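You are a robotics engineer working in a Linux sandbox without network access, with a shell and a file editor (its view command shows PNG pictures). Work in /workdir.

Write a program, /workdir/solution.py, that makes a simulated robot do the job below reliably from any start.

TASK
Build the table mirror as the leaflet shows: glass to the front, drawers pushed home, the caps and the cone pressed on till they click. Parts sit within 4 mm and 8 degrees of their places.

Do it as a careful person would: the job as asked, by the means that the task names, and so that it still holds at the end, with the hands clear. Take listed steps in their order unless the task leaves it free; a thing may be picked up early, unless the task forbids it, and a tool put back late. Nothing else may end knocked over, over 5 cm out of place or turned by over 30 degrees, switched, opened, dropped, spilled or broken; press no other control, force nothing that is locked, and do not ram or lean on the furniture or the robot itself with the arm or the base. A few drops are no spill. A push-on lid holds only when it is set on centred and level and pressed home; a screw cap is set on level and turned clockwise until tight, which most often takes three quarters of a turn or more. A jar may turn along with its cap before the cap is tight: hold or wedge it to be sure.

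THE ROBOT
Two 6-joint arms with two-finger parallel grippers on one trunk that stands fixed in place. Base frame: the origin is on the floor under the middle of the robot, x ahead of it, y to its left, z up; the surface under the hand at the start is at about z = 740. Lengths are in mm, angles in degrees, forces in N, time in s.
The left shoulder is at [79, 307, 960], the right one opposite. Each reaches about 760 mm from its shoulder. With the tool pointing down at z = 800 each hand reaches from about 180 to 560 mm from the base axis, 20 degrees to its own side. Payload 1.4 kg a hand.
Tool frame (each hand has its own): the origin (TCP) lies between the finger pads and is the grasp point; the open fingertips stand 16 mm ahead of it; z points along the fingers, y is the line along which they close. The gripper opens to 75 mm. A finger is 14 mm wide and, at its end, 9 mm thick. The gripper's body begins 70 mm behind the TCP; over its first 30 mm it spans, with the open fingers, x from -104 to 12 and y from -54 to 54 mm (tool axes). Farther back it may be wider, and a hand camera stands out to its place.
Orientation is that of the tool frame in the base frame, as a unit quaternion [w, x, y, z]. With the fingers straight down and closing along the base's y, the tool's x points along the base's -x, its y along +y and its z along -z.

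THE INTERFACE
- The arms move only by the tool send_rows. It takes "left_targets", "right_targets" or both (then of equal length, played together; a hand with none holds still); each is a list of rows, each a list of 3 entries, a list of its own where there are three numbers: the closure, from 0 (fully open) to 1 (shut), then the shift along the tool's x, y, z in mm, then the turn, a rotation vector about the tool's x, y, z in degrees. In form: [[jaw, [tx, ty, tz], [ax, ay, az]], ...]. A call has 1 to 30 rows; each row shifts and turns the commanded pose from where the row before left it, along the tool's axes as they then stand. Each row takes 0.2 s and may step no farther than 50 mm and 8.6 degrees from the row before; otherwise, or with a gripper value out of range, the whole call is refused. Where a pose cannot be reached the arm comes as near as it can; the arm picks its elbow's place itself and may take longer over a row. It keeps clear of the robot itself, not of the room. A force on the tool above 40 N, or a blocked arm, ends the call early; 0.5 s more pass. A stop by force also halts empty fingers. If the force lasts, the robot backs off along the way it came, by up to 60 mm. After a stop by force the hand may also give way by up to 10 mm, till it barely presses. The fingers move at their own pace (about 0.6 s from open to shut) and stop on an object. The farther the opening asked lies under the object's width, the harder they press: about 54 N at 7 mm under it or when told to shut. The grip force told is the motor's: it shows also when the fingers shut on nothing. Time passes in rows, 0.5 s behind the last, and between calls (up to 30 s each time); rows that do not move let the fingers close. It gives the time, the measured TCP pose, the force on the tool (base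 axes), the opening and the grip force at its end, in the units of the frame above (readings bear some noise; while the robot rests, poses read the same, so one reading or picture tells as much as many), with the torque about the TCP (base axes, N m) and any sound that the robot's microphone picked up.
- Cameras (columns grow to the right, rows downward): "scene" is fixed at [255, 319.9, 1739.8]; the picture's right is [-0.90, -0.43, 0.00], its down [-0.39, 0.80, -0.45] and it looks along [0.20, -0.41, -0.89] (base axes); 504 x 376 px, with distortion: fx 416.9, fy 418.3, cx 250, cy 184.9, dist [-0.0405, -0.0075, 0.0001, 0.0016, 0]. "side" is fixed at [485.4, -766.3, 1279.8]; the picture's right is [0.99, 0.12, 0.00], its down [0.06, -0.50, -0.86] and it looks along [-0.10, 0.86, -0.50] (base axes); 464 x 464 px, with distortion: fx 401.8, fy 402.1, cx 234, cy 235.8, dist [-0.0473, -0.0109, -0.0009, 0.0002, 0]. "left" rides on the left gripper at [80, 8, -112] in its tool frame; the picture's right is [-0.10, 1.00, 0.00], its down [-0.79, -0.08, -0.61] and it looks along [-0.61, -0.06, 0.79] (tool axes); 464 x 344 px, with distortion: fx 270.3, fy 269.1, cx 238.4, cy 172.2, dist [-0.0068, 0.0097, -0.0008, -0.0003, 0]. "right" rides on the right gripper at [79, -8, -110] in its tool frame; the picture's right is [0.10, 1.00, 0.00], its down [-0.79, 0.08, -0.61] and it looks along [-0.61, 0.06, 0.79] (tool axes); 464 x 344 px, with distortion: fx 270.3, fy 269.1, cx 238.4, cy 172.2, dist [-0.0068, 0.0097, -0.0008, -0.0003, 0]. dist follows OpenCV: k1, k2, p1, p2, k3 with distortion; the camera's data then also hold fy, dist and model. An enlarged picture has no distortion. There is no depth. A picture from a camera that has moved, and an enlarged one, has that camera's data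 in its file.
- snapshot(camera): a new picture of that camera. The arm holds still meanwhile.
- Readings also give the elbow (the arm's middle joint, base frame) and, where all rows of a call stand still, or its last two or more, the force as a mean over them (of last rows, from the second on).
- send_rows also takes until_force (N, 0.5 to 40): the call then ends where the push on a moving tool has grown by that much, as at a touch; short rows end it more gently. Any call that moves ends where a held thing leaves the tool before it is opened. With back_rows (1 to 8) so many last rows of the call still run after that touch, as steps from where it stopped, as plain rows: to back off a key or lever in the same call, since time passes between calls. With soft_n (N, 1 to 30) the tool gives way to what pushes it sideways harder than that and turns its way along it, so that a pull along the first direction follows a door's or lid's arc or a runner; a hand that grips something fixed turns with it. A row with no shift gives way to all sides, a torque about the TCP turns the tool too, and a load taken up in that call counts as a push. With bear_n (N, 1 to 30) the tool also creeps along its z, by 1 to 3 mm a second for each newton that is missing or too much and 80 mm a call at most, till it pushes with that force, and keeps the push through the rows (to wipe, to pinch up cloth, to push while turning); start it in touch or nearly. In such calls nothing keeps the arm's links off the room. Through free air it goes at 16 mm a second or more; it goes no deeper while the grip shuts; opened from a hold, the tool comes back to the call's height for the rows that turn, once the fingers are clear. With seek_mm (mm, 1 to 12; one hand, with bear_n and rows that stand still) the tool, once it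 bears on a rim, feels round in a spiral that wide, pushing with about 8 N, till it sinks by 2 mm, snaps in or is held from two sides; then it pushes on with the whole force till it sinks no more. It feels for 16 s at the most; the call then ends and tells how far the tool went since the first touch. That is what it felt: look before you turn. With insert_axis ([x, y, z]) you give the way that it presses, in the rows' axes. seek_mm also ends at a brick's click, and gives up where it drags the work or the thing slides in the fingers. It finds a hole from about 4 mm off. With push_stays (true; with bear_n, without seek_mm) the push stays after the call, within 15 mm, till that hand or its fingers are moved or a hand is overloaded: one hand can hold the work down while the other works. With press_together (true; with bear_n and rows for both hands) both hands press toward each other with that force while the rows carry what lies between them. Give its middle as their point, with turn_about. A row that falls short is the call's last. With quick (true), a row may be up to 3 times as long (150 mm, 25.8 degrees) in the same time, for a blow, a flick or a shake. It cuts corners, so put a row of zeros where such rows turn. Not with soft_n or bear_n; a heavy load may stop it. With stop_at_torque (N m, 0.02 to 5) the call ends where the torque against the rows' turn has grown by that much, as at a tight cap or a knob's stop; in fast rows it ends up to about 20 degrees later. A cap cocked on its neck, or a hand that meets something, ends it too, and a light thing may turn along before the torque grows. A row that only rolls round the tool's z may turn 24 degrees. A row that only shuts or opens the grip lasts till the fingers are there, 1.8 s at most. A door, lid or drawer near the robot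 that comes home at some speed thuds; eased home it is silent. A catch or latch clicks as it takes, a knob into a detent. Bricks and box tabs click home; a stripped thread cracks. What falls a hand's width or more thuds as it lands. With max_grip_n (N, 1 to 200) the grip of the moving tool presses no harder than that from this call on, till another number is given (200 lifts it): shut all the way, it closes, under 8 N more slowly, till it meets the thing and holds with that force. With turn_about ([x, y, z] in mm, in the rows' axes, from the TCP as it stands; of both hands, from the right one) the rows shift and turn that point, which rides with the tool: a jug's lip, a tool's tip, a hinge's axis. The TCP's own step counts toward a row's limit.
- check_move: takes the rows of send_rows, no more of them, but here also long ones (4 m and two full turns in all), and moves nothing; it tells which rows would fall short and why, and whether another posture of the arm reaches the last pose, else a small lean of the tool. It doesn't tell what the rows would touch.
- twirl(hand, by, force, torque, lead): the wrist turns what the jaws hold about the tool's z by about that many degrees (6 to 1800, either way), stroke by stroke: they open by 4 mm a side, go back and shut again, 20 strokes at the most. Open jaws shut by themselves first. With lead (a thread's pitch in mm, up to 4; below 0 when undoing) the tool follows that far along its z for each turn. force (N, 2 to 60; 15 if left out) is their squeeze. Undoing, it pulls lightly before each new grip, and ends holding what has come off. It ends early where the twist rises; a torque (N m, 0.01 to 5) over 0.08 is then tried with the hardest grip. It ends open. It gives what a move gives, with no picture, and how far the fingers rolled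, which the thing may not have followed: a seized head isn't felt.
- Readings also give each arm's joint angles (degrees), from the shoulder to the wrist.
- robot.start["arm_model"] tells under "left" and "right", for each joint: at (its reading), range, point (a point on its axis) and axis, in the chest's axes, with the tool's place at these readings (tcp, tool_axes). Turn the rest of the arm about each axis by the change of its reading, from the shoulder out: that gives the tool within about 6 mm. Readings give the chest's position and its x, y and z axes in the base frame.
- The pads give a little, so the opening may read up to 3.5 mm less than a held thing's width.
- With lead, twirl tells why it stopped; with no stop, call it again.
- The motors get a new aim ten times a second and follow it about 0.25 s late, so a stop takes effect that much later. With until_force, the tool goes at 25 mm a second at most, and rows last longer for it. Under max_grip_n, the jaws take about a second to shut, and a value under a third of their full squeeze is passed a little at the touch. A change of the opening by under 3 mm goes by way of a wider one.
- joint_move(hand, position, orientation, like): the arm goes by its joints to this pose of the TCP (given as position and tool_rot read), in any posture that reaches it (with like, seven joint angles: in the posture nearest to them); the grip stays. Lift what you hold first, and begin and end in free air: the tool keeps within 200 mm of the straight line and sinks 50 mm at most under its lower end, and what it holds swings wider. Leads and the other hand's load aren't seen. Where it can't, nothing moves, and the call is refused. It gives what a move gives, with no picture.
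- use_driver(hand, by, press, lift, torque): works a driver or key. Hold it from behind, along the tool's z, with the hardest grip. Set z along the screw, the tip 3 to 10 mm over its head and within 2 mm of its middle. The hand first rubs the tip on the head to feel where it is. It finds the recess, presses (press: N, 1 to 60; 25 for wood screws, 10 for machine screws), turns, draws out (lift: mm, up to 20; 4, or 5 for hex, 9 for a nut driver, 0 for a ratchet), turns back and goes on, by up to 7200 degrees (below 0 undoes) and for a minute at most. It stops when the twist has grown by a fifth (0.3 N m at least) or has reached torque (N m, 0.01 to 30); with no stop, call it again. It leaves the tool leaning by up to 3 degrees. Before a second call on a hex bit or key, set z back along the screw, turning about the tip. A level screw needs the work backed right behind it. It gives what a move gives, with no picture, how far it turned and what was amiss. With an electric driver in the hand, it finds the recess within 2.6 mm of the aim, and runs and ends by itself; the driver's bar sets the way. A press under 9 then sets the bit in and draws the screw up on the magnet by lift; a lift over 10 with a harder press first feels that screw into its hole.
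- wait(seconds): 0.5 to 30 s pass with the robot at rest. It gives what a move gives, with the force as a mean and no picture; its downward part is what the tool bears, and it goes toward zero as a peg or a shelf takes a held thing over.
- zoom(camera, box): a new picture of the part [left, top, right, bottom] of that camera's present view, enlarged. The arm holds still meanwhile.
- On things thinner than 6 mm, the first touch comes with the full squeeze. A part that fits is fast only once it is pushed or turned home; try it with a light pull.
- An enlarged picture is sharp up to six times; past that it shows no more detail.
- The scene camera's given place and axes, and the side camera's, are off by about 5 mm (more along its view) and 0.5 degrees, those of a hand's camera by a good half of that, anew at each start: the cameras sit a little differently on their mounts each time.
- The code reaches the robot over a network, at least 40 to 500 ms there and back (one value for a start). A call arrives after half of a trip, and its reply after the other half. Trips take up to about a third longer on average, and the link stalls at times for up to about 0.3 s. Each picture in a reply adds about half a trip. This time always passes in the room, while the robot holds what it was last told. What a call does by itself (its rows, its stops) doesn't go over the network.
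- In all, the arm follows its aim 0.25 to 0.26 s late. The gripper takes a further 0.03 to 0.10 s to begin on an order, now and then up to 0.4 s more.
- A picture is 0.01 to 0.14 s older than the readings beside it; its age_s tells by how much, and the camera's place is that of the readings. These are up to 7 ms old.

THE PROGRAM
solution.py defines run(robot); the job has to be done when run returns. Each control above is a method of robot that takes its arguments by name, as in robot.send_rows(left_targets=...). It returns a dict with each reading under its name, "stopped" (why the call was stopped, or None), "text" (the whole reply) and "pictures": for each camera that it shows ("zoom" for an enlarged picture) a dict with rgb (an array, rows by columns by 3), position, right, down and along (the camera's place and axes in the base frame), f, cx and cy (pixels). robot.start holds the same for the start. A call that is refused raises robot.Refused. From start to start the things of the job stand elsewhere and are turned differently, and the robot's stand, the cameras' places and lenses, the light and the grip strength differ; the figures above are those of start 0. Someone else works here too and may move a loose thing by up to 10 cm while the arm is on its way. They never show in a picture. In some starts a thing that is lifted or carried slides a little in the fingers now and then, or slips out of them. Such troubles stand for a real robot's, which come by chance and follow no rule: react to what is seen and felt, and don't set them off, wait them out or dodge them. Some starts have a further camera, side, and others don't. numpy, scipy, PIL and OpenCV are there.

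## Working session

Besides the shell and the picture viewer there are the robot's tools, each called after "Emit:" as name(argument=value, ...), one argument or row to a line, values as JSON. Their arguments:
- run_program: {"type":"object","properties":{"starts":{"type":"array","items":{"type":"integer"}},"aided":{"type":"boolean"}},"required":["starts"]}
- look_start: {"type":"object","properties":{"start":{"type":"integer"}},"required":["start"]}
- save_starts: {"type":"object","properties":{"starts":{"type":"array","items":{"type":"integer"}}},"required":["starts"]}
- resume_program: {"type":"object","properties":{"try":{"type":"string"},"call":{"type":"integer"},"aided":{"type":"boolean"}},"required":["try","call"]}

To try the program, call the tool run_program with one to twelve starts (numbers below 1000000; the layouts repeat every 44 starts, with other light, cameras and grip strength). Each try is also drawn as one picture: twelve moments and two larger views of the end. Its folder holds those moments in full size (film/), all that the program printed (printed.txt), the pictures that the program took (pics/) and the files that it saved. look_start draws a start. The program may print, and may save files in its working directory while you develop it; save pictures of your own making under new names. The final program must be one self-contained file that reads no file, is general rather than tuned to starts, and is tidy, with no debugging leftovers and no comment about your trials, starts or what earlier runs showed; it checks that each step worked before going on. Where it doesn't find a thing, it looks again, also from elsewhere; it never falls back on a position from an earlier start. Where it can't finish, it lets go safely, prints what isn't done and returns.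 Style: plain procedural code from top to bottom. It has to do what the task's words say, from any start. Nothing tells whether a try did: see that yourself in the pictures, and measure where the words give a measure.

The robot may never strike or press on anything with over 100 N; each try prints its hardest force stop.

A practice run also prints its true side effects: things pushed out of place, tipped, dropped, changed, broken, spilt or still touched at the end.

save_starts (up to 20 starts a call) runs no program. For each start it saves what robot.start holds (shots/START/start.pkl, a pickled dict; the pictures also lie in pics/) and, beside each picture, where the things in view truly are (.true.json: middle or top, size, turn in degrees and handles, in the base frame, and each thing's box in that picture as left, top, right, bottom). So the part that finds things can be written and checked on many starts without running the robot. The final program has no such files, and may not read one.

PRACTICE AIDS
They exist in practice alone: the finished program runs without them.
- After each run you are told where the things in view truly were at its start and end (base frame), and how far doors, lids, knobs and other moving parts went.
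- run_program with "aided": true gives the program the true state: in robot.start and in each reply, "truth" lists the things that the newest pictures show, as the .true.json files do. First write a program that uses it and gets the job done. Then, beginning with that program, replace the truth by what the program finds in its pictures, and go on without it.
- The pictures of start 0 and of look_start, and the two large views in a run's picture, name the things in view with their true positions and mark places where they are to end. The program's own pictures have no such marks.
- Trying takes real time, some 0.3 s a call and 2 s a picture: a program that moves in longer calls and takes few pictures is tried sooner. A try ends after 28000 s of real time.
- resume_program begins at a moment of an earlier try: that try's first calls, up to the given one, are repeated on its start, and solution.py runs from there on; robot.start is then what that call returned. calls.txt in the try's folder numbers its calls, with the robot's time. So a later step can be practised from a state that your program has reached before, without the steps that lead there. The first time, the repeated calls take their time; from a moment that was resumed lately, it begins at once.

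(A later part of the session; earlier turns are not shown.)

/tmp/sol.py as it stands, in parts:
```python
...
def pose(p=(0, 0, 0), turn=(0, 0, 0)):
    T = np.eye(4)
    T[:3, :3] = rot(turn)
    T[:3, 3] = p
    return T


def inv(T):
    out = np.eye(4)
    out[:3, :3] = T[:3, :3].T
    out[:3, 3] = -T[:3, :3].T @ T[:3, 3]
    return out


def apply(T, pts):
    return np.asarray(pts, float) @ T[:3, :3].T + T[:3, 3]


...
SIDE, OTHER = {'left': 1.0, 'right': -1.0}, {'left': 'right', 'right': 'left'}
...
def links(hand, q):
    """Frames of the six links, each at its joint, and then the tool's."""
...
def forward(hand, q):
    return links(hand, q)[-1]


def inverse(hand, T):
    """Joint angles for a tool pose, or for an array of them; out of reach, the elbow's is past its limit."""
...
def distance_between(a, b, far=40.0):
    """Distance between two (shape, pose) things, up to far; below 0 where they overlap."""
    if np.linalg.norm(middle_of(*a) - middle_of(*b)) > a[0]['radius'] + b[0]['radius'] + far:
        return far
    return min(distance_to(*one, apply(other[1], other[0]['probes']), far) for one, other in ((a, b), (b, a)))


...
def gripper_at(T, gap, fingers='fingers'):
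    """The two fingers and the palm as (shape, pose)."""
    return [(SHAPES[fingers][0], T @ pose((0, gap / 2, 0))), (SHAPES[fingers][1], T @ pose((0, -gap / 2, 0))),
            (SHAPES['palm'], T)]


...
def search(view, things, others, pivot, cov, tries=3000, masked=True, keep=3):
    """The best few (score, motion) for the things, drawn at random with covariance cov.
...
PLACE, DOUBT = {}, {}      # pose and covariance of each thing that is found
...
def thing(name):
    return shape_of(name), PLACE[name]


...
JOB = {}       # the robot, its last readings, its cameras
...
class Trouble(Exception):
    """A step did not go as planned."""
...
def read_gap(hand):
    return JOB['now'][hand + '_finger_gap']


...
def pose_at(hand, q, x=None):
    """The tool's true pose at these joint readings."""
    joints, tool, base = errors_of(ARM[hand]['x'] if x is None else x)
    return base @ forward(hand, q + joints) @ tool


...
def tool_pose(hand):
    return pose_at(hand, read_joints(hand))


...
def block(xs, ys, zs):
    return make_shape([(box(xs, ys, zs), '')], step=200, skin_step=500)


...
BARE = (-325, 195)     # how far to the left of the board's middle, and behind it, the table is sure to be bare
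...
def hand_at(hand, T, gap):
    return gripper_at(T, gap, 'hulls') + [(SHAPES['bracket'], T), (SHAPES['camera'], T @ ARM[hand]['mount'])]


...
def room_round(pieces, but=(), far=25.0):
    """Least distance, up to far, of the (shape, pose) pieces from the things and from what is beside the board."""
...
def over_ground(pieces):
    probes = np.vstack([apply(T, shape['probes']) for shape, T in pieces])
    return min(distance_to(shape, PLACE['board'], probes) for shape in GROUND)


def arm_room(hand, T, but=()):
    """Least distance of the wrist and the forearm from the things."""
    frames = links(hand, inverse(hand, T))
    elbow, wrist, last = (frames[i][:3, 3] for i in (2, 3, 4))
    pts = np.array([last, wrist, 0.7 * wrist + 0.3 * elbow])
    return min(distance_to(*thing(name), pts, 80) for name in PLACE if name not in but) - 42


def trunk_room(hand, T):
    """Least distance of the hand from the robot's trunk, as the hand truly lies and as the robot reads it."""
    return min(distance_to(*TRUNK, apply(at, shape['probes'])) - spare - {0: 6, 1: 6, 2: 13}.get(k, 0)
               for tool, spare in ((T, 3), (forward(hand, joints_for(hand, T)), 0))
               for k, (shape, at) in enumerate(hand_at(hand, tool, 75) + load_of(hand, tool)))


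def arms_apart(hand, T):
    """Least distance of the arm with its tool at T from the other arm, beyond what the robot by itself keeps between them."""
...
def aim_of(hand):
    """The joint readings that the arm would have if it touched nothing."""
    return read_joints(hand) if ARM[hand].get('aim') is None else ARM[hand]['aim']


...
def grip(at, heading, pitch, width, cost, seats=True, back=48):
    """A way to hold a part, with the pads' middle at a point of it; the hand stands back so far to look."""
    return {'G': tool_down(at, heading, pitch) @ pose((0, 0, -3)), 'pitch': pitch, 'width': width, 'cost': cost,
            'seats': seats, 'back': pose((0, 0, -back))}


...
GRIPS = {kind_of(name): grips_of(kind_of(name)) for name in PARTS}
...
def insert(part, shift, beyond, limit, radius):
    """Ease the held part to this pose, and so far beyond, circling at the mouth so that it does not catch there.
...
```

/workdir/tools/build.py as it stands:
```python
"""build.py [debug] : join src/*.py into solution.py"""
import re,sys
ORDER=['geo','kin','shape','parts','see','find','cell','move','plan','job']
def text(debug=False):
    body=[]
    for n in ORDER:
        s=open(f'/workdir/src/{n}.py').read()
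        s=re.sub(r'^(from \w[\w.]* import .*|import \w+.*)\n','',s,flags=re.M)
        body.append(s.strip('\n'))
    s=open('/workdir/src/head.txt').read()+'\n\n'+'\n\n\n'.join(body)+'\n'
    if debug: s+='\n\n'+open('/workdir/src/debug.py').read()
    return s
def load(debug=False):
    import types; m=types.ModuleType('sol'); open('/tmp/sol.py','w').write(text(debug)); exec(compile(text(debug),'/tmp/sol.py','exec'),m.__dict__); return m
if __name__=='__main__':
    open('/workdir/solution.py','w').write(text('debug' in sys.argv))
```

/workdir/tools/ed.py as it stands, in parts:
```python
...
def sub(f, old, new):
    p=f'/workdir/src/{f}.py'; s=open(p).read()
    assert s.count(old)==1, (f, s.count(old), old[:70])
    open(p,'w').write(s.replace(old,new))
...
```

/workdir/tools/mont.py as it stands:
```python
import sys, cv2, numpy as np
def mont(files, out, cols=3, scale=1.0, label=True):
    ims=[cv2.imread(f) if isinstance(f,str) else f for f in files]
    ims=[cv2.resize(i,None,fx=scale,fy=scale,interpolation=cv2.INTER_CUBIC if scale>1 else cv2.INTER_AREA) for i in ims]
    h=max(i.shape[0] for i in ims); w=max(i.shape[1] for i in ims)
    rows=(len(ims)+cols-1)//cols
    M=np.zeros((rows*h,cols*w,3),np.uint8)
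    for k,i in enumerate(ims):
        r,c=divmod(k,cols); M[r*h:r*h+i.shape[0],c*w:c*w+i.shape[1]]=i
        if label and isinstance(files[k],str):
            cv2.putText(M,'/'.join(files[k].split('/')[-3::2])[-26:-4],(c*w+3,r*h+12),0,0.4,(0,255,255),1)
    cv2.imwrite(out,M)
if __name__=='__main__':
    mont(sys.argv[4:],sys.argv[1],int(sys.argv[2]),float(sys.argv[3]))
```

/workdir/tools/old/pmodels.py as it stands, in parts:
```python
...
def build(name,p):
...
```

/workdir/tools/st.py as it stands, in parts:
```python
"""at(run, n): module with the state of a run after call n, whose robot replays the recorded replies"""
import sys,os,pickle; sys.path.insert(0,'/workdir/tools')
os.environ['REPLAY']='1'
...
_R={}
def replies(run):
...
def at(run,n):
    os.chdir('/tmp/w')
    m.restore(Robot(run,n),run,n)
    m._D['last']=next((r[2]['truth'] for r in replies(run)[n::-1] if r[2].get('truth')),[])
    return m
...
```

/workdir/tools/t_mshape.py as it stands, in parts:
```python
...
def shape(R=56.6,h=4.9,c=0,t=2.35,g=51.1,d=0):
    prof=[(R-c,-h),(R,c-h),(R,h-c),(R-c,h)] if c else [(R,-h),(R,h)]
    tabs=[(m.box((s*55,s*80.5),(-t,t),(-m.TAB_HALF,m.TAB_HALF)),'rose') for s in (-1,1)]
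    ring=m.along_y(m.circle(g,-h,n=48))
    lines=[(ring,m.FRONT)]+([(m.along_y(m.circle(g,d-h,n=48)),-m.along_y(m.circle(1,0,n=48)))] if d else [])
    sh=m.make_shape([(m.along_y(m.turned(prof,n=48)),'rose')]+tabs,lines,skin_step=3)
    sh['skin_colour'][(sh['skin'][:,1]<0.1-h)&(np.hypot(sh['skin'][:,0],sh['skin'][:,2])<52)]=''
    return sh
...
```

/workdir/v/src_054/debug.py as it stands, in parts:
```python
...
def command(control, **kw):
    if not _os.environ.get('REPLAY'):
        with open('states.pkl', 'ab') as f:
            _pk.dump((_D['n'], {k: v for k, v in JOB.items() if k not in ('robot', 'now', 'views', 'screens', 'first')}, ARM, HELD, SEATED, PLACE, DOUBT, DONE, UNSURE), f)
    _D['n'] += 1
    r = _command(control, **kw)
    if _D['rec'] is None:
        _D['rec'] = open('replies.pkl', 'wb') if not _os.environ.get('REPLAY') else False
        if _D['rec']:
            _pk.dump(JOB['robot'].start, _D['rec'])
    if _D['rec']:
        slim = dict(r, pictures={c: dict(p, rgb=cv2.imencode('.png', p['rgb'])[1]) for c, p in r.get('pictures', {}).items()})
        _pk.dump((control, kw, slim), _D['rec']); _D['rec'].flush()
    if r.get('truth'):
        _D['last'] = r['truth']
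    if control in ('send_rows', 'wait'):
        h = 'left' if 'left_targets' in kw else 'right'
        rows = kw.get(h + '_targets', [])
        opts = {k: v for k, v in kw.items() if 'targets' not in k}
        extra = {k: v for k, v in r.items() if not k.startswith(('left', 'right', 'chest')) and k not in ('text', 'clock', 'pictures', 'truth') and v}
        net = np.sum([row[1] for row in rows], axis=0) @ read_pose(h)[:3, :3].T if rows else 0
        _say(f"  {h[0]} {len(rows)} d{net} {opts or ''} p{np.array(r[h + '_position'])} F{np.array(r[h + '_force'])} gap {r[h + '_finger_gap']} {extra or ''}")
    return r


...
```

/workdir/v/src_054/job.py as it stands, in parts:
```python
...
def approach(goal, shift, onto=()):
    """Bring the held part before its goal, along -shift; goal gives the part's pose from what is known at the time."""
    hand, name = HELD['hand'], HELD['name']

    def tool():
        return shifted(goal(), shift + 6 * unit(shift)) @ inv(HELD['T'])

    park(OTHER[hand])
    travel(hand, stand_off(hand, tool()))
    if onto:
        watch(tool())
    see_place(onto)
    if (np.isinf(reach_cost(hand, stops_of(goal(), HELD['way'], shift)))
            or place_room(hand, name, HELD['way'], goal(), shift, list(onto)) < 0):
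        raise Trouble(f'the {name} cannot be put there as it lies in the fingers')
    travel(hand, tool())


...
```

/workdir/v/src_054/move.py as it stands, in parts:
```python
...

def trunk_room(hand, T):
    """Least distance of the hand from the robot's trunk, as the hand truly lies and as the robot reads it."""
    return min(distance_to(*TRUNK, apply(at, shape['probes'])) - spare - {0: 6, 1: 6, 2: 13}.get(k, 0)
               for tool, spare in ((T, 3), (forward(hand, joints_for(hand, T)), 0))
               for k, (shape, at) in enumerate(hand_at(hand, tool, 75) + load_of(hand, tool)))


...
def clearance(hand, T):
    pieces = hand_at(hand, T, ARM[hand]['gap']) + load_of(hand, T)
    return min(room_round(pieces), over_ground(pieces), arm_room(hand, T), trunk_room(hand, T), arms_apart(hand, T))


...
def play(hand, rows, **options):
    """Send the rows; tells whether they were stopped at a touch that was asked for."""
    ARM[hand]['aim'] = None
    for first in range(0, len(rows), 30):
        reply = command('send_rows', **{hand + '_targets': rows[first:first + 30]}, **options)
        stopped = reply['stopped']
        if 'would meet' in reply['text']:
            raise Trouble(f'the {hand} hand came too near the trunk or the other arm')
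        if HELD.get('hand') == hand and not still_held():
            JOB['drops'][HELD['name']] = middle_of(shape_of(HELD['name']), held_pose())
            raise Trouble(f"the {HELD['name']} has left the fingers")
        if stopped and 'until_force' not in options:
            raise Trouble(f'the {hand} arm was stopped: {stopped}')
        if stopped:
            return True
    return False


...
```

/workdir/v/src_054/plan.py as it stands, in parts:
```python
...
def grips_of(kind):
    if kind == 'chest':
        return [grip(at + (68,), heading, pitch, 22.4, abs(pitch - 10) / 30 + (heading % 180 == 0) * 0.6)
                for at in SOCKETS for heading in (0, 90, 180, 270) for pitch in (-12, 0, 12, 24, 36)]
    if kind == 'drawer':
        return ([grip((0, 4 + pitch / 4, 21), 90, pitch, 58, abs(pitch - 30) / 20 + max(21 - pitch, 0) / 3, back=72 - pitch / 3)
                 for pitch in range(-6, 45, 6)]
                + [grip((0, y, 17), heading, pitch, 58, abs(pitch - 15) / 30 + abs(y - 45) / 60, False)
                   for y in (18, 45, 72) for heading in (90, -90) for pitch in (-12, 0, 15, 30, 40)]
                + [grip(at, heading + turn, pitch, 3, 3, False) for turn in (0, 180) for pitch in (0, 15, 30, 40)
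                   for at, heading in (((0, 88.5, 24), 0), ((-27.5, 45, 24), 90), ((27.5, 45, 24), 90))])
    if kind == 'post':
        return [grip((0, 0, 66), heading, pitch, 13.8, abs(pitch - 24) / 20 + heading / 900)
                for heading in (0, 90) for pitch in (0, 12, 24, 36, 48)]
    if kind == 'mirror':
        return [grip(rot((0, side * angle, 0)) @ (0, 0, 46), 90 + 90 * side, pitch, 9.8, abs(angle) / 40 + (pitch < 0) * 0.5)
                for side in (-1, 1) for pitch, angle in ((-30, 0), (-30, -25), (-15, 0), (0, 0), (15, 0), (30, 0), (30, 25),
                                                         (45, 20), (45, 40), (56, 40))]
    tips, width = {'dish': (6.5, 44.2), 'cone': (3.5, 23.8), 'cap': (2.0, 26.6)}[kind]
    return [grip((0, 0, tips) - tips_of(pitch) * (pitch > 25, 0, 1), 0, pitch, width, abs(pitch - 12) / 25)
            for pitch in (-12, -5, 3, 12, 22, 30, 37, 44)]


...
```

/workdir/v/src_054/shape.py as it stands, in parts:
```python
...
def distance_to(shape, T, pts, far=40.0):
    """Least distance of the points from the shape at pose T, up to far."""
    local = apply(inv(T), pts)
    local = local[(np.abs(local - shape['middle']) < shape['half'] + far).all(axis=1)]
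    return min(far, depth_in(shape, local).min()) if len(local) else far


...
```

```bash
cd /workdir && python3 - <<'E'
import cv2,numpy as np
ims=[cv2.imread('runs/054_start41/'+p) for p in ('dbg/0141.jpg','dbg/0143.jpg','dbg/0237.jpg')]
print([i.shape for i in ims])
ims=[cv2.resize(i,(int(i.shape[1]*400/i.shape[0]),400)) for i in ims]
w=max(i.shape[1] for i in ims)
cv2.imwrite('v/a.png',np.vstack([np.pad(i,((0,0),(0,w-i.shape[1]),(0,0))) for i in ims]))
E
```

```text
[(344, 928, 3), (344, 464, 3), (344, 928, 3)]
```

View /workdir/v/a.png

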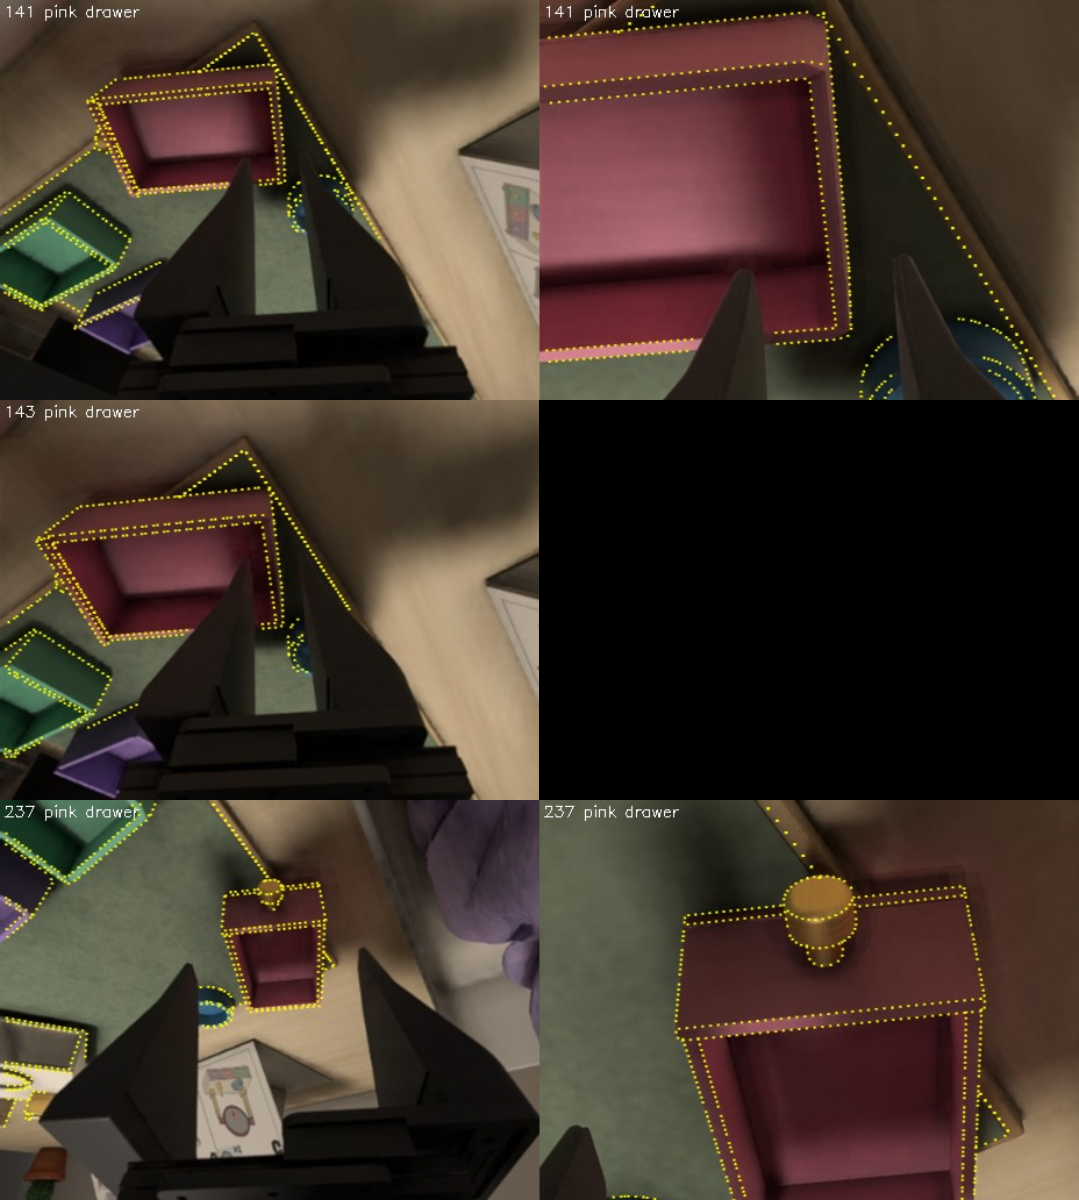

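```bash
cd /workdir && sed -n 92,112p src/parts.py && python3 - <<'E'
import glob,re
for f in sorted(glob.glob('runs/0[2-5]*/debug.txt')):
    L=[l for l in open(f) if re.search(r'\] (TAKE|TROUBLE|PUT_DOWN|APPROACH)',l)]
    for a,b in zip(L,L[1:]):
        if 'TAKE' in a and (' w 3 ' in a or 'met something' in b):
            print(f.split('/')[1],a.strip()[:70],'->',b.strip()[:50])
E
```

```text
def all_shapes():
    shapes = {name: drawer_shape(name.split()[0]) for name in DRAWERS}
    shapes.update(
        chest=chest_shape(), post=post_shape(), fork=fork_shape(), mirror=mirror_shape(), stand=stand_shape(),
        board=make_shape([(box((-296.8, 296.8), (-146.8, 146.8), (-0.1, 0)), 'felt')], step=3, skin_step=15),
        cap=make_shape([(turned([(13.2, 0), (13.4, 12), (11.4, 17.5), (8.3, 20.2), (2, 22)]), 'white')],
                       [(circle(10.6, 0), -UP)], 1, 2),
        cone=make_shape([(turned([(11.9, 0), (11.95, 8.8), (2.2, 49.2)]), 'yellow')], step=1, skin_step=2),
        dish=make_shape([(turned([(22.05, 0.1), (22.05, 15.8)], n=32), 'blue')], [(circle(19, 15.8, n=32), UP)], 1, 3),
        palm=make_shape([(box((-104, 9), (-54, 54), (-100, -68)), ''), (square((-44, 0), 30, (-205, -100)), '')],
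                        step=5, skin_step=30),
        bracket=make_shape([(box((-14, 85), (-14, 14), (-132, -120)), '')], step=5, skin_step=30),
        camera=make_shape([(square((0, 0), 13, (-26, 0)), '')], step=5),
        fingers=(finger_shape(1), finger_shape(-1)), hulls=(finger_hull(1), finger_hull(-1)),
        ledge=edges_beyond(make_shape([(box((0, 162.5), (-430, 430), (800, 860)), '')], step=4, skin_step=500), 0, 162),
        trunk=make_shape([(box((-150, 160), (-430, 430), (800, 860)), '')]
                         + [(turned([(48, 860), (48, 1010)], (60, y), 12), '') for y in (-300, 300)], step=200, skin_step=500))
    return shapes


SHAPES = all_shapes()
025_start11 [190] TAKE green drawer left pitch 40 w 3 cost 3.7 t=338 -> [198] PUT_DOWN t=352
026_start18 [239] TAKE dish left pitch 44 w 44.2 cost 1.3 t=475 -> [247] TROUBLE the hand met something on its way to
031_start60 [156] TAKE purple drawer left pitch 0 w 3 cost 3.7 t=413 -> [164] TROUBLE the left arm was stopped: stopped in
031_start60 [203] TAKE purple drawer left pitch 0 w 3 cost 4.3 t=543 -> [212] TROUBLE the left arm was stopped: stopped in
033_start21 [75] TAKE green drawer left pitch 0 w 3 cost 13.8 t=214 -> [83] PUT_DOWN t=237
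033_start25 [75] TAKE green drawer right pitch 30 w 3 cost 10.8 t=197 -> [83] PUT_DOWN t=221
038_start139 [523] TAKE post 1 left pitch 24 w 13.8 cost 18.6 t=1252 -> [530] TROUBLE the hand met something on its way to
040_start101 [52] TAKE pink drawer left pitch 15 w 3 cost 3.5 t=89 -> [61] PUT_DOWN t=101
040_start110 [75] TAKE green drawer right pitch 30 w 3 cost 6.4 t=148 -> [83] PUT_DOWN t=162
040_start110 [104] TAKE green drawer right pitch 40 w 3 cost 17.0 t=186 -> [112] PUT_DOWN t=196
040_start110 [123] TAKE green drawer right pitch 15 w 3 cost 6.7 t=225 -> [131] PUT_DOWN t=237
040_start110 [229] TAKE green drawer right pitch 0 w 3 cost 10.4 t=396 -> [238] PUT_DOWN t=408
040_start110 [320] TAKE purple drawer left pitch 15 w 3 cost 10.1 t=530 -> [328] PUT_DOWN t=542
040_start114 [165] TAKE pink drawer left pitch 15 w 3 cost 4.5 t=274 -> [173] PUT_DOWN t=283
043_start189 [136] TAKE pink drawer left pitch 15 w 3 cost 3.2 t=257 -> [144] PUT_DOWN t=266
045_start201 [73] TAKE green drawer right pitch 40 w 3 cost 9.7 t=171 -> [83] PUT_DOWN t=189
045_start202 [184] TAKE pink drawer left pitch 15 w 3 cost 4.5 t=482 -> [192] PUT_DOWN t=501
051_start41 [441] TAKE green drawer right pitch 30 w 3 cost 15.0 t=826 -> [450] PUT_DOWN t=838
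051_start41 [585] TAKE green drawer right pitch 30 w 3 cost 5.6 t=1071 -> [594] PUT_DOWN t=1083
051_start60 [128] TAKE purple drawer left pitch 15 w 3 cost 8.7 t=283 -> [136] PUT_DOWN t=298
054_start109 [74] TAKE green drawer left pitch 0 w 3 cost 12.4 t=150 -> [82] PUT_DOWN t=163
054_start129 [152] TAKE purple drawer right pitch 15 w 3 cost 10.5 t=281 -> [162] PUT_DOWN t=299
054_start129 [231] TAKE pink drawer left pitch 0 w 3 cost 3.6 t=430 -> [237] TROUBLE the hand met something on its way to
054_start129 [253] TAKE pink drawer left pitch 0 w 3 cost 3.6 t=465 -> [263] PUT_DOWN t=480
054_start41 [136] TAKE pink drawer left pitch 0 w 3 cost 4.5 t=253 -> [144] TROUBLE the hand met something on its way to
054_start41 [162] TAKE pink drawer left pitch 0 w 3 cost 5.3 t=303 -> [168] TROUBLE the hand met something on its way to
054_start41 [186] TAKE pink drawer left pitch 0 w 3 cost 5.1 t=357 -> [192] TROUBLE the hand met something on its way to
054_start41 [210] TAKE pink drawer left pitch 0 w 3 cost 5.1 t=408 -> [216] TROUBLE the hand met something on its way to
054_start41 [234] TAKE pink drawer left pitch 18 w 58 cost 6.9 t=454 -> [238] TROUBLE the hand met something on its way to
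054_start41 [255] TAKE pink drawer left pitch 30 w 3 cost 5.0 t=500 -> [264] PUT_DOWN t=512
054_start85 [119] TAKE green drawer right pitch 30 w 3 cost 6.4 t=237 -> [128] PUT_DOWN t=257
054_start85 [149] TAKE purple drawer right pitch 0 w 3 cost 23.9 t=292 -> [152] TROUBLE the purple drawer faces the other wa
054_start85 [179] TAKE purple drawer right pitch 15 w 3 cost 19.7 t=367 -> [190] PUT_DOWN t=391
```

```bash
cd /workdir && sed -n 72,91p src/parts.py; sed -n 144,149p src/parts.py; python3 - <<'E'
import sys; sys.path.insert(0,'/workdir/tools')
from st import *
np.set_printoptions(precision=1,suppress=True,linewidth=160)
for run,n in (('054_start41',144),('054_start41',168),('054_start41',238),('054_start129',237),('054_start129',263)):
    m=at(run,n); T=m.tool_pose('left')
    R=replies(run)[n][2]
    F,M=np.array(R['left_force']),np.array(R['left_moment'])*1000
    P=m.PLACE.get('pink drawer')
    print(run,n,'tool',T[:3,3],'F',F,'lever(tool)',T[:3,:3].T@(np.cross(F,M)/max(F@F,1)), 'in drawer',None if P is None else (m.inv(P)@T)[:3].round(2).tolist())
    print('   ', [ (k,round(min(m.distance_between(p,m.thing(k),60) for p in m.hand_at('left',T,m.read_gap('left'))),1)) for k in m.PLACE if k!='board' and min(m.distance_between(p,m.thing(k),60) for p in m.hand_at('left',T,m.read_gap('left')))<50])
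E
```

```text
    return make_shape(solids, [(square((s * 40, -45), 9, (21.6,))[[0, 1, 3, 2]], UP) for s in (-1, 1)])


def finger_shape(side):
    """A finger whose pad lies in y = 0; only its outline is trusted."""
    rings = [box((a, b), (0, side * y), (z,)) for z, a, b, y in (
        (14.6, -2.5, 5, 2.8), (12, -6.9, 7, 2.8), (-4, -19.5, 7.7, 4.4), (-24, -31.4, 8.6, 9.6), (-48, -48, 10, 18.9),
        (-68, -66, 11, 21))]
    heel = box((-102, 11), (0, side * 21), (-68, -52))
    shape = make_shape([(np.vstack(pair), 'black') for pair in zip(rings, rings[1:])] + [(heel, '')], step=1.0)
    shape['sharp'][:] = False
    return edges_beyond(shape, 2, -44)


def finger_hull(side):
    """The space that a finger keeps for itself: it touches things as if its hollow back were filled."""
    return make_shape([(np.vstack([box((-8, 7), (0, side * 8), (15,)), box((-100, 11), (0, side * 21), (-68, -57))]), '')],
                      step=4, skin_step=30)




def gripper_at(T, gap, fingers='fingers'):
    """The two fingers and the palm as (shape, pose)."""
    return [(SHAPES[fingers][0], T @ pose((0, gap / 2, 0))), (SHAPES[fingers][1], T @ pose((0, -gap / 2, 0))),
            (SHAPES['palm'], T)]
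054_start41 144 tool [470.6 204.7 781.5] F [-0.4 -2.1 14.1] lever(tool) [-29.7 -15.7   3.3] in drawer [[-1.0, 0.0, -0.0, 0.52], [0.0, 1.0, 0.0, 88.4], [0.0, 0.0, -1.0, 32.25]]
    [('dish', np.float64(18.9)), ('pink drawer', np.float64(-14.0))]
054_start41 168 tool [468.2 205.3 780.8] F [ 0.7 -2.  14.9] lever(tool) [-28.9 -15.6   1.1] in drawer [[-1.0, 0.0, -0.0, -0.1], [0.0, 1.0, 0.0, 87.99], [0.0, 0.0, -1.0, 32.5]]
    [('dish', np.float64(18.0)), ('pink drawer', np.float64(-13.7))]
054_start41 238 tool [393.  252.3 797.5] F [1.9 0.4 2.7] lever(tool) [23.3 36.4 -2.5] in drawer [[-0.01, -1.0, -0.03, -6.08], [-0.95, -0.0, 0.3, -0.36], [-0.3, 0.03, -0.95, 49.36]]
    [('green drawer', np.float64(38.6)), ('pink drawer', np.float64(1.9))]
054_start129 237 tool [467.  214.1 781. ] F [-1.6  0.3 14.4] lever(tool) [-25.8 -15.2   2.4] in drawer [[-1.0, 0.0, -0.0, 1.36], [0.0, 1.0, -0.0, 87.76], [0.0, -0.0, -1.0, 31.79]]
    [('dish', np.float64(18.2)), ('pink drawer', np.float64(-14.4))]
054_start129 263 tool [468.3 213.5 783.7] F [-0.6  0.7  0.2] lever(tool) [  2.2   9.  -34. ] in drawer None
    [('dish', np.float64(20.7))]
```

```bash
cd /workdir && python3 - <<'E'
import glob,re,collections
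C=collections.defaultdict(collections.Counter)
for f in sorted(glob.glob('runs/0[345]*/debug.txt')):
    if f.split('/')[1][:3] in ('030','031','032','038','039'): continue
    L=[l for l in open(f) if re.search(r'\] (TAKE|TROUBLE|PUT_DOWN|PUSH_HOME)',l)]
    for a,b in zip(L,L[1:]):
        g=re.search(r'TAKE \w+ drawer \w+ pitch (-?\d+) w 58 cost ([\d.]+)',a)
        if g and 'PUT_DOWN' not in b:
            k='ok' if 'PUSH_HOME' in b else re.sub(r'.*TROUBLE (the )?(\w+ drawer )?','',b.strip())[:28]
            C[int(g[1])][k]+=1
            if int(g[1])<=6 and f.split('/')[1][:3]<'050': print(f.split('/')[1],a.strip()[:64],k)
for p in sorted(C): print(p,dict(C[p]))
E
```

```text
033_start22 [223] TAKE purple drawer right pitch 0 w 58 cost 6.0 t=527 is not seen where it was
036_start65 [161] TAKE purple drawer left pitch 6 w 58 cost 10.6 t=413 ok
044_start197 [100] TAKE purple drawer left pitch 6 w 58 cost 10.4 t=213 ok
045_start198 [109] TAKE pink drawer left pitch 6 w 58 cost 10.2 t=269 ok
-12 {'faces the other way': 1}
0 {'is not seen where it was': 2, 'place for the purple drawer ': 1, 'has left the fingers': 1, 'cannot be put there as it li': 6}
6 {'ok': 6, 'cannot be put there as it li': 4}
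12 {'ok': 32, 'has left the fingers': 2, 'place for the pink drawer is': 1}
15 {'left arm was stopped: stoppe': 1, 'is not seen where it was': 1}
18 {'ok': 16, 'hand met something on its wa': 1}
24 {'ok': 64, 'is not seen where it was': 1, 'has left the fingers': 1}
30 {'ok': 155, 'is not seen where it was': 2, 'has left the fingers': 3}
36 {'ok': 14}
```

```bash
cd /workdir && python3 - <<'E'
import sys,re; sys.path.insert(0,'/workdir/tools')
from st import *
np.set_printoptions(precision=1,suppress=True,linewidth=160)
for run,n,h in (('054_start129',213,'right'),('054_start66',374,'left'),('054_start66',387,'left')):
    R=replies(run)[n]
    t=R[2]['text']; i=t.find('would meet'); print(run,n,len(R[1][h+'_targets']),t[max(i-120,0):i+160].replace('\n',' '))
    m=at(run,n); T=m.tool_pose(h)
    print('  at',T[:3,3],'trunk_room',m.trunk_room(h,T),'arms',m.arms_apart(h,T), 'other',m.tool_pose(m.OTHER[h])[:3,3])
E
awk -F'[][]' '$2>=211 && $2<=213' runs/054_start129/debug.txt | cut -c1-170;  awk -F'[][]' '$2>=371 && $2<=375' runs/054_start66/debug.txt | cut -c1-170; awk -F'[][]' '$2>=495 && $2<=503' runs/054_start66/debug.txt | cut -c1-170
```

```text
054_start129 213 30 0] right_elbow: [79.9, -362.0, 1211.0] right hand out of reach, approached as far as the arm can: row 9 (row 9: the arm would meet the robot's body; short by 3.0 mm and 1.0 degrees) right joints allow a turn about the tool's z of: [30.0, 0.0] chest position: [0.1, -0.1, 959.8] ch
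  at [  84.4 -102.9  928.2] trunk_room 24.0 arms 187.4788872425181 other [151.4 369.1 999. ]
054_start66 374 26 .3] left_elbow: [58.7, 279.5, 1222.5] left hand out of reach, approached as far as the arm can: row 26 (row 26: the arm would meet the robot's body; short by 6.0 mm and 1.0 degrees) right_position: [313.8, -134.1, 958.3] right_tool_rot: [0.244, -0.235, 0.938, 0.069] right_force: 
  at [114.  -10.8 964.9] trunk_room 24.0 arms 44.50911620105285 other [ 319.4 -142.7  948.7]
054_start66 387 26 .7] left_elbow: [56.7, 279.8, 1223.0] left hand out of reach, approached as far as the arm can: row 26 (row 26: the arm would meet the robot's body; short by 6.0 mm and 1.0 degrees) right_position: [310.4, -138.5, 957.6] right_tool_rot: [0.238, -0.235, 0.94, 0.069] right_force: [
  at [114.6 -11.3 967.8] trunk_room 24.0 arms 46.546752819007565 other [ 315.8 -146.9  948.2]
[211] LOOK l chest found fix [-0.5 -0.1 -0.2] m 945/1144 0.70(0.75,0.90,430)
[211]    chest moved [ 0.6 -0.2  0.   0.   0.   0.1] est [370.7 -59.2 785. ] y-150.0 t0.0 true [371.0, -61.0, 785.0] y-150.0 t0
[211] MEASURE purple drawer True 0.84(0.91,0.90,505) off [  0.1 -45.3   0.9] inchest [ 64.  -91.1  12.5] r[ 0.7  0.  -0.1] err [ 0.9 -0.1  1. ] ttilt 0
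[211] PUSH_HOME purple drawer t=375
[212]   l 28 d[-294.2  147.4  178.7]  p[152.7 362.7 998.1] F[-0.5 -0.1 -0.3] gap 68.6 
[213]   r 30 d[34.7 80.7 44.4]  p[ 77.9 -95.4 932.6] F[-0.6  0.  -0.2] gap 0.0 
[213] TROUBLE the right hand came too near the trunk or the other arm
[213] RECOVER t=381
[371]   r 4 d[ 0.4  0.1 28. ]  p[ 343.  -274.3  851.8] F[ 1.   0.5 -1.3] gap 13.2 
[371] APPROACH t=578
[372]   r 13 d[ 46.2 119.4 115.6]  p[ 313.7 -134.3  957.9] F[-1.1 -0.2 -1.8] gap 13.2 
[373]   l 30 d[  70.1 -190.3  -14.5]  p[260.5 207.5 979.5] F[-0.7  1.8 -0.2] gap 75.0 
[374]   l 26 d[-213.5 -188.9    9.1]  p[111.3 -18.7 969. ] F[ 0.6  1.6 -1.6] gap 75.0 
[374] TROUBLE the left hand came too near the trunk or the other arm
[374] RECOVER t=591
[375]   r 0 d0 {'seconds': 1.0} p[ 313.8 -134.1  958.3] F[ 0.5  0.7 -0.4] gap 13.2 
[495]   l 1 d[ 0.  -0.2 -1.8]  p[ 236.7 -308.2  777.4] F[-0.8  2.   0.7] gap 47.0 
[496]   l 1 d[ 1.1 -0.2  1.1]  p[ 238.1 -308.3  777.4] F[-0.7  0.8  0.7] gap 47.0 
[497]   l 1 d[0. 0. 0.] {'max_grip_n': 40} p[ 238.3 -308.2  777.3] F[0.4 0.2 0.2] gap 26.1 
[498]   l 4 d[-0.2  0.2 21.1]  p[ 237.9 -308.6  795.5] F[ 0.4 -0.4 -1.8] gap 26.1 
[498] APPROACH t=820
[498] TROUBLE the left hand has no free way
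[498] RECOVER t=822
[499]   r 0 d0 {'seconds': 1.0} p[ 153.6 -363.7  996.4] F[ 0.   0.1 -0.4] gap 19.6 
[500]   l 1 d[0. 0. 0.]  p[ 237.9 -308.8  795.7] F[-0.3 -0.4 -0.7] gap 26.1 
[501]   l 1 d[0.1 0.8 2.7]  p[ 238.1 -307.3  797.9] F[-0.3  0.4 -0.7] gap 26.1 
[502]   l 10 d[ 1.   2.  89.9]  p[ 239.4 -304.9  889.6] F[-0.1  0.3 -0.7] gap 26.1 
[502] SURVEY t=827
[503]   l 29 d[-395.6  227.2  371.8]  p[154.7 367.  996.7] F[-1.7 -0.7 -0.5] gap 26.1 
```

```bash
cd /workdir && cat > /tmp/p3.py <<'E'
import sys,re,glob,pickle; sys.path.insert(0,'/workdir/tools')
from st import *
np.set_printoptions(precision=0,suppress=True,linewidth=200)
for f in sorted(glob.glob('/workdir/runs/0[345]*/debug.txt')):
    run=f.split('/')[-2]
    for l in open(f):
        if 'too near the trunk' in l and 'TROUBLE' in l:
            n=int(l[1:l.index(']')]); h='left' if 'left' in l else 'right'
            try:
                R=replies(run); t=R[n][2]['text']
            except Exception as e: print(run,n,'no replies'); continue
            g=re.search(r'row (\d+): the arm would meet ([^;)]*)',t)
            # commanded pose at the refused row
            r0=next(r[2] for r in R[n-1::-1] if h+'_position' in r[2])
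            m=at(run,n-1); T=m.forward(h,m.aim_of(h))
            for jaw,tt,rr in R[n][1][h+'_targets'][:int(g[1])]: T=T@m.pose(tt,rr)
            fr=m.links(h,m.inverse(h,T))
            print(run,n,h,g[2],'tcp',T[:3,3],'cam',m.apply(T,(80,0,-112)),'palm',m.apply(T,[(-104,54,-85),(-104,-54,-85),(10,54,-85),(10,-54,-85)]).tolist() and m.apply(T,[(-104,54,-85),(-104,-54,-85),(10,54,-85),(10,-54,-85)]).round().astype(int).tolist(),'wrist',fr[3][:3,3],fr[4][:3,3],'elbow',fr[2][:3,3],'room',round(m.trunk_room(h,m.pose_at(h,m.inverse(h,T)))))
            import st; st._R.clear()
E
OMP_NUM_THREADS=1 timeout 500 python3 /tmp/p3.py 2>&1 | tail -20
```

```text
038_start133 258 left the robot's body tcp [319.  24. 795.] cam [188.  36. 836.] palm [[355, 85, 922], [347, -23, 930], [264, 86, 853], [257, -22, 860]] wrist [ 233.   68. 1019.] [254.  39. 954.] elbow [ 131.  205. 1205.] room 1
038_start138 41 left the robot's body tcp [259.  13. 810.] cam [248. 117. 900.] palm [[248, -75, 925], [151, -50, 884], [283, 32, 907], [186, 57, 866]] wrist [ 180.   40. 1038.] [192.  15. 969.] elbow [ 103.  207. 1211.] room -13
047_start226 41 left the robot's body tcp [259.  13. 811.] cam [248. 118. 899.] palm [[249, -74, 926], [152, -50, 886], [284, 33, 907], [187, 57, 866]] wrist [ 181.   42. 1038.] [193.  16. 970.] elbow [ 103.  208. 1211.] room -13
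054_start129 213 right the robot's body tcp [ 80. -92. 935.] cam [ -46. -133.  973.] palm [[89, -29, 1065], [123, -131, 1067], [5, -59, 994], [39, -161, 997]] wrist [  14. -113. 1167.] [  14. -110. 1093.] elbow [  73. -354. 1213.] room 24
054_start66 374 left the robot's body tcp [105. -20. 972.] cam [ -20.   28. 1000.] palm [[144, 28, 1103], [106, -73, 1106], [64, 55, 1026], [27, -46, 1030]] wrist [  34.   32. 1196.] [  32.   13. 1124.] elbow [  58.  282. 1224.] room 24
054_start66 387 left the robot's body tcp [105. -23. 972.] cam [ -22.   24. 1000.] palm [[142, 25, 1104], [105, -76, 1107], [63, 51, 1026], [26, -50, 1030]] wrist [  33.   28. 1196.] [  31.    9. 1124.] elbow [  58.  277. 1224.] room 24
```

View /workdir/runs/054_start66/film.png

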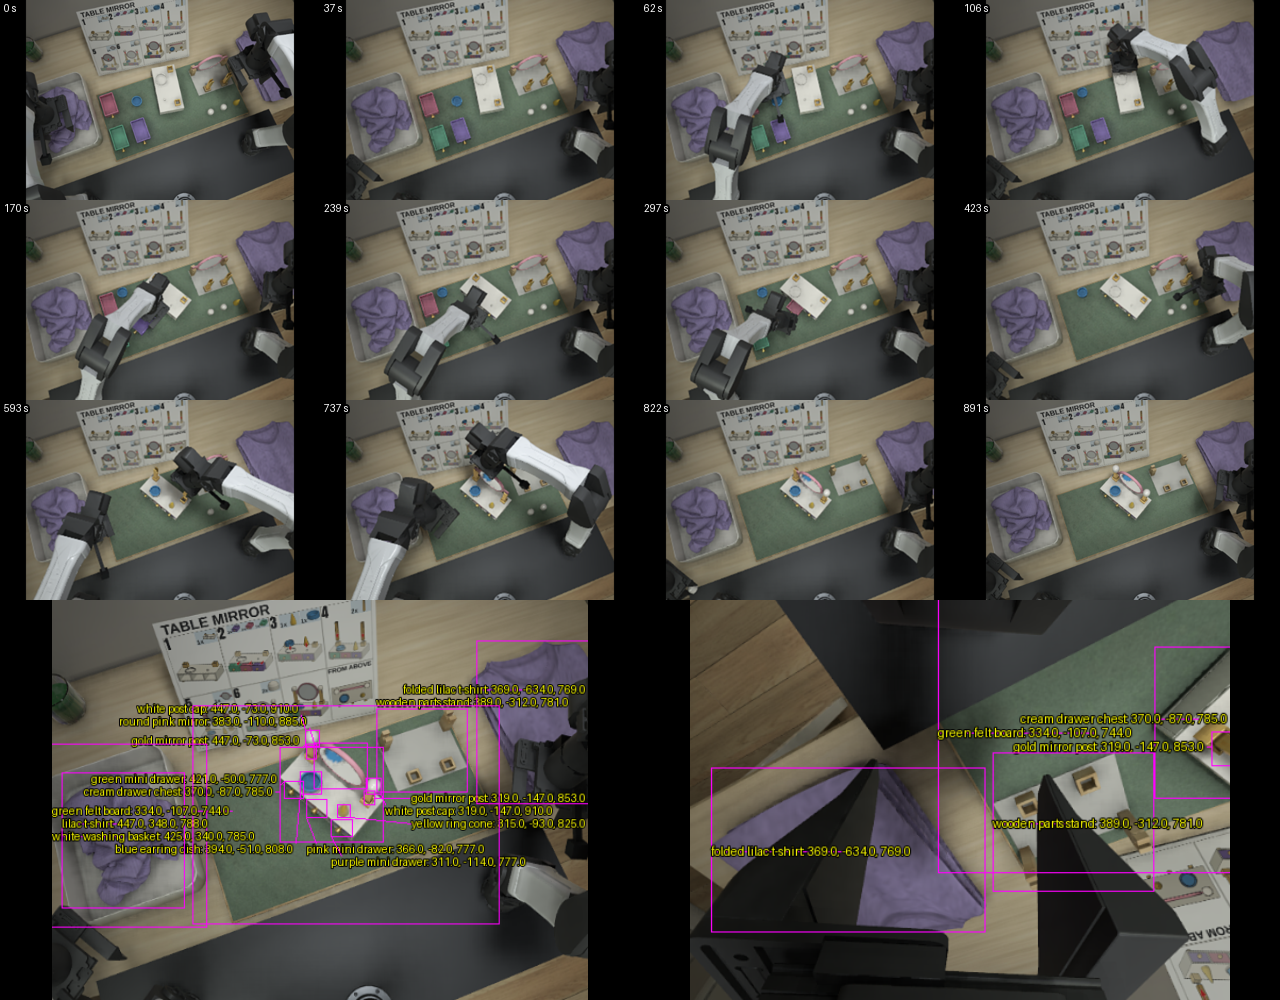

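```bash
cd /workdir && python3 - <<'E'
import sys; sys.path.insert(0,'tools')
from ed import *
sub('plan',"abs(pitch - 30) / 20 + max(21 - pitch, 0) / 3, back=72 - pitch / 3)\n                 for pitch in range(-6, 45, 6)]",
 "abs(pitch - 30) / 20 + max(21 - pitch, 0) ** 2 / 27, back=72 - pitch / 3)\n                 for pitch in range(0, 45, 6)]")
sub('plan',"""                + [grip(at, heading + turn, pitch, 3, 3, False) for turn in (0, 180) for pitch in (0, 15, 30, 40)
                   for at, heading in (((0, 88.5, 24), 0), ((-27.5, 45, 24), 90), ((27.5, 45, 24), 90))])""",
"""                + [grip(at, heading + 90 * side, pitch, 3, 3, False) for side in (-1, 1) for pitch in (0, 15, 30, 40)
                   for at, heading in (((12 * side * (pitch == 0), 88.5, 24), 90), ((-27.5, 45, 24), 0), ((27.5, 45, 24), 0))])""")
sub('job',"""        raise Trouble(f'the {name} cannot be put there as it lies in the fingers')""",
"""        JOB['cramped'], JOB['awry'] = bool(onto) and JOB.get('awry') == name, name
        raise Trouble(f'the {name} cannot be put there as it lies in the fingers')""")
sub('move',"""                    step=200, skin_step=500)


BARE""","""                    step=200, skin_step=500)
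ROBOT_BACK = (block((-300, -20), (-230, 230), (860, 1400)), np.eye(4))     # what the robot keeps free above its trunk

BARE""")
sub('move',"""    return min(room_round(pieces), over_ground(pieces), arm_room(hand, T), trunk_room(hand, T), arms_apart(hand, T))""",
"""    return min(room_round(pieces), over_ground(pieces), arm_room(hand, T), trunk_room(hand, T), arms_apart(hand, T),
               *(distance_to(*ROBOT_BACK, apply(at, shape['probes'])) for shape, at in pieces[2:5]))""")
E
grep -n "def distance_to" -A14 src/shape.py
cat > /tmp/p4.py <<'E'
import sys; sys.path.insert(0,'/workdir/tools')
import build, numpy as np
m=build.load()
for w in m.GRIPS['drawer']:
    if w['width']==3:
        G=w['G']; pts=np.vstack([m.apply(T,s['probes']) for s,T in m.gripper_at(G,23,'hulls')[:2]])
        low=pts[pts[:,2]<31.5]
        print(w['pitch'],G[:3,3].round(),'x',low[:,0].min().round(),low[:,0].max().round(),'y',low[:,1].min().round(),low[:,1].max().round())
E
python3 /tmp/p4.py
```

```text
129:def distance_to(shape, T, pts, far=40.0):
130-    """Least distance of the points from the shape at pose T, up to far."""
131-    local = apply(inv(T), pts)
132-    local = local[(np.abs(local - shape['middle']) < shape['half'] + far).all(axis=1)]
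133-    return min(far, depth_in(shape, local).min()) if len(local) else far
134-
135-
136-def distance_between(a, b, far=40.0):
137-    """Distance between two (shape, pose) things, up to far; below 0 where they overlap."""
138-    if np.linalg.norm(middle_of(*a) - middle_of(*b)) > a[0]['radius'] + b[0]['radius'] + far:
139-        return far
140-    return min(distance_to(*one, apply(other[1], other[0]['probes']), far) for one, other in ((a, b), (b, a)))
0 [-12.  88.  27.] x -20.0 20.0 y 66.0 111.0
0 [-28.  45.  27.] x -50.0 -5.0 y 13.0 53.0
0 [28. 45. 27.] x 5.0 50.0 y 13.0 53.0
15 [-1. 88. 27.] x -9.0 22.0 y 66.0 111.0
15 [-28.  46.  27.] x -50.0 -5.0 y 23.0 54.0
15 [28. 46. 27.] x 5.0 50.0 y 23.0 54.0
30 [-1. 88. 27.] x -12.0 17.0 y 66.0 111.0
30 [-28.  46.  27.] x -50.0 -5.0 y 28.0 57.0
30 [28. 46. 27.] x 5.0 50.0 y 28.0 57.0
40 [-2. 88. 26.] x -15.0 16.0 y 64.0 113.0
40 [-28.  47.  26.] x -52.0 -3.0 y 29.0 60.0
40 [28. 47. 26.] x 3.0 52.0 y 29.0 60.0
0 [12. 88. 27.] x -20.0 20.0 y 66.0 111.0
0 [-28.  45.  27.] x -50.0 -5.0 y 37.0 77.0
0 [28. 45. 27.] x 5.0 50.0 y 37.0 77.0
15 [ 1. 88. 27.] x -22.0 9.0 y 66.0 111.0
15 [-28.  44.  27.] x -50.0 -5.0 y 36.0 67.0
15 [28. 44. 27.] x 5.0 50.0 y 36.0 67.0
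30 [ 1. 88. 27.] x -17.0 12.0 y 66.0 111.0
30 [-28.  44.  27.] x -50.0 -5.0 y 33.0 62.0
30 [28. 44. 27.] x 5.0 50.0 y 33.0 62.0
40 [ 2. 88. 26.] x -16.0 15.0 y 64.0 113.0
40 [-28.  43.  26.] x -52.0 -3.0 y 30.0 61.0
40 [28. 43. 26.] x 3.0 52.0 y 30.0 61.0
```

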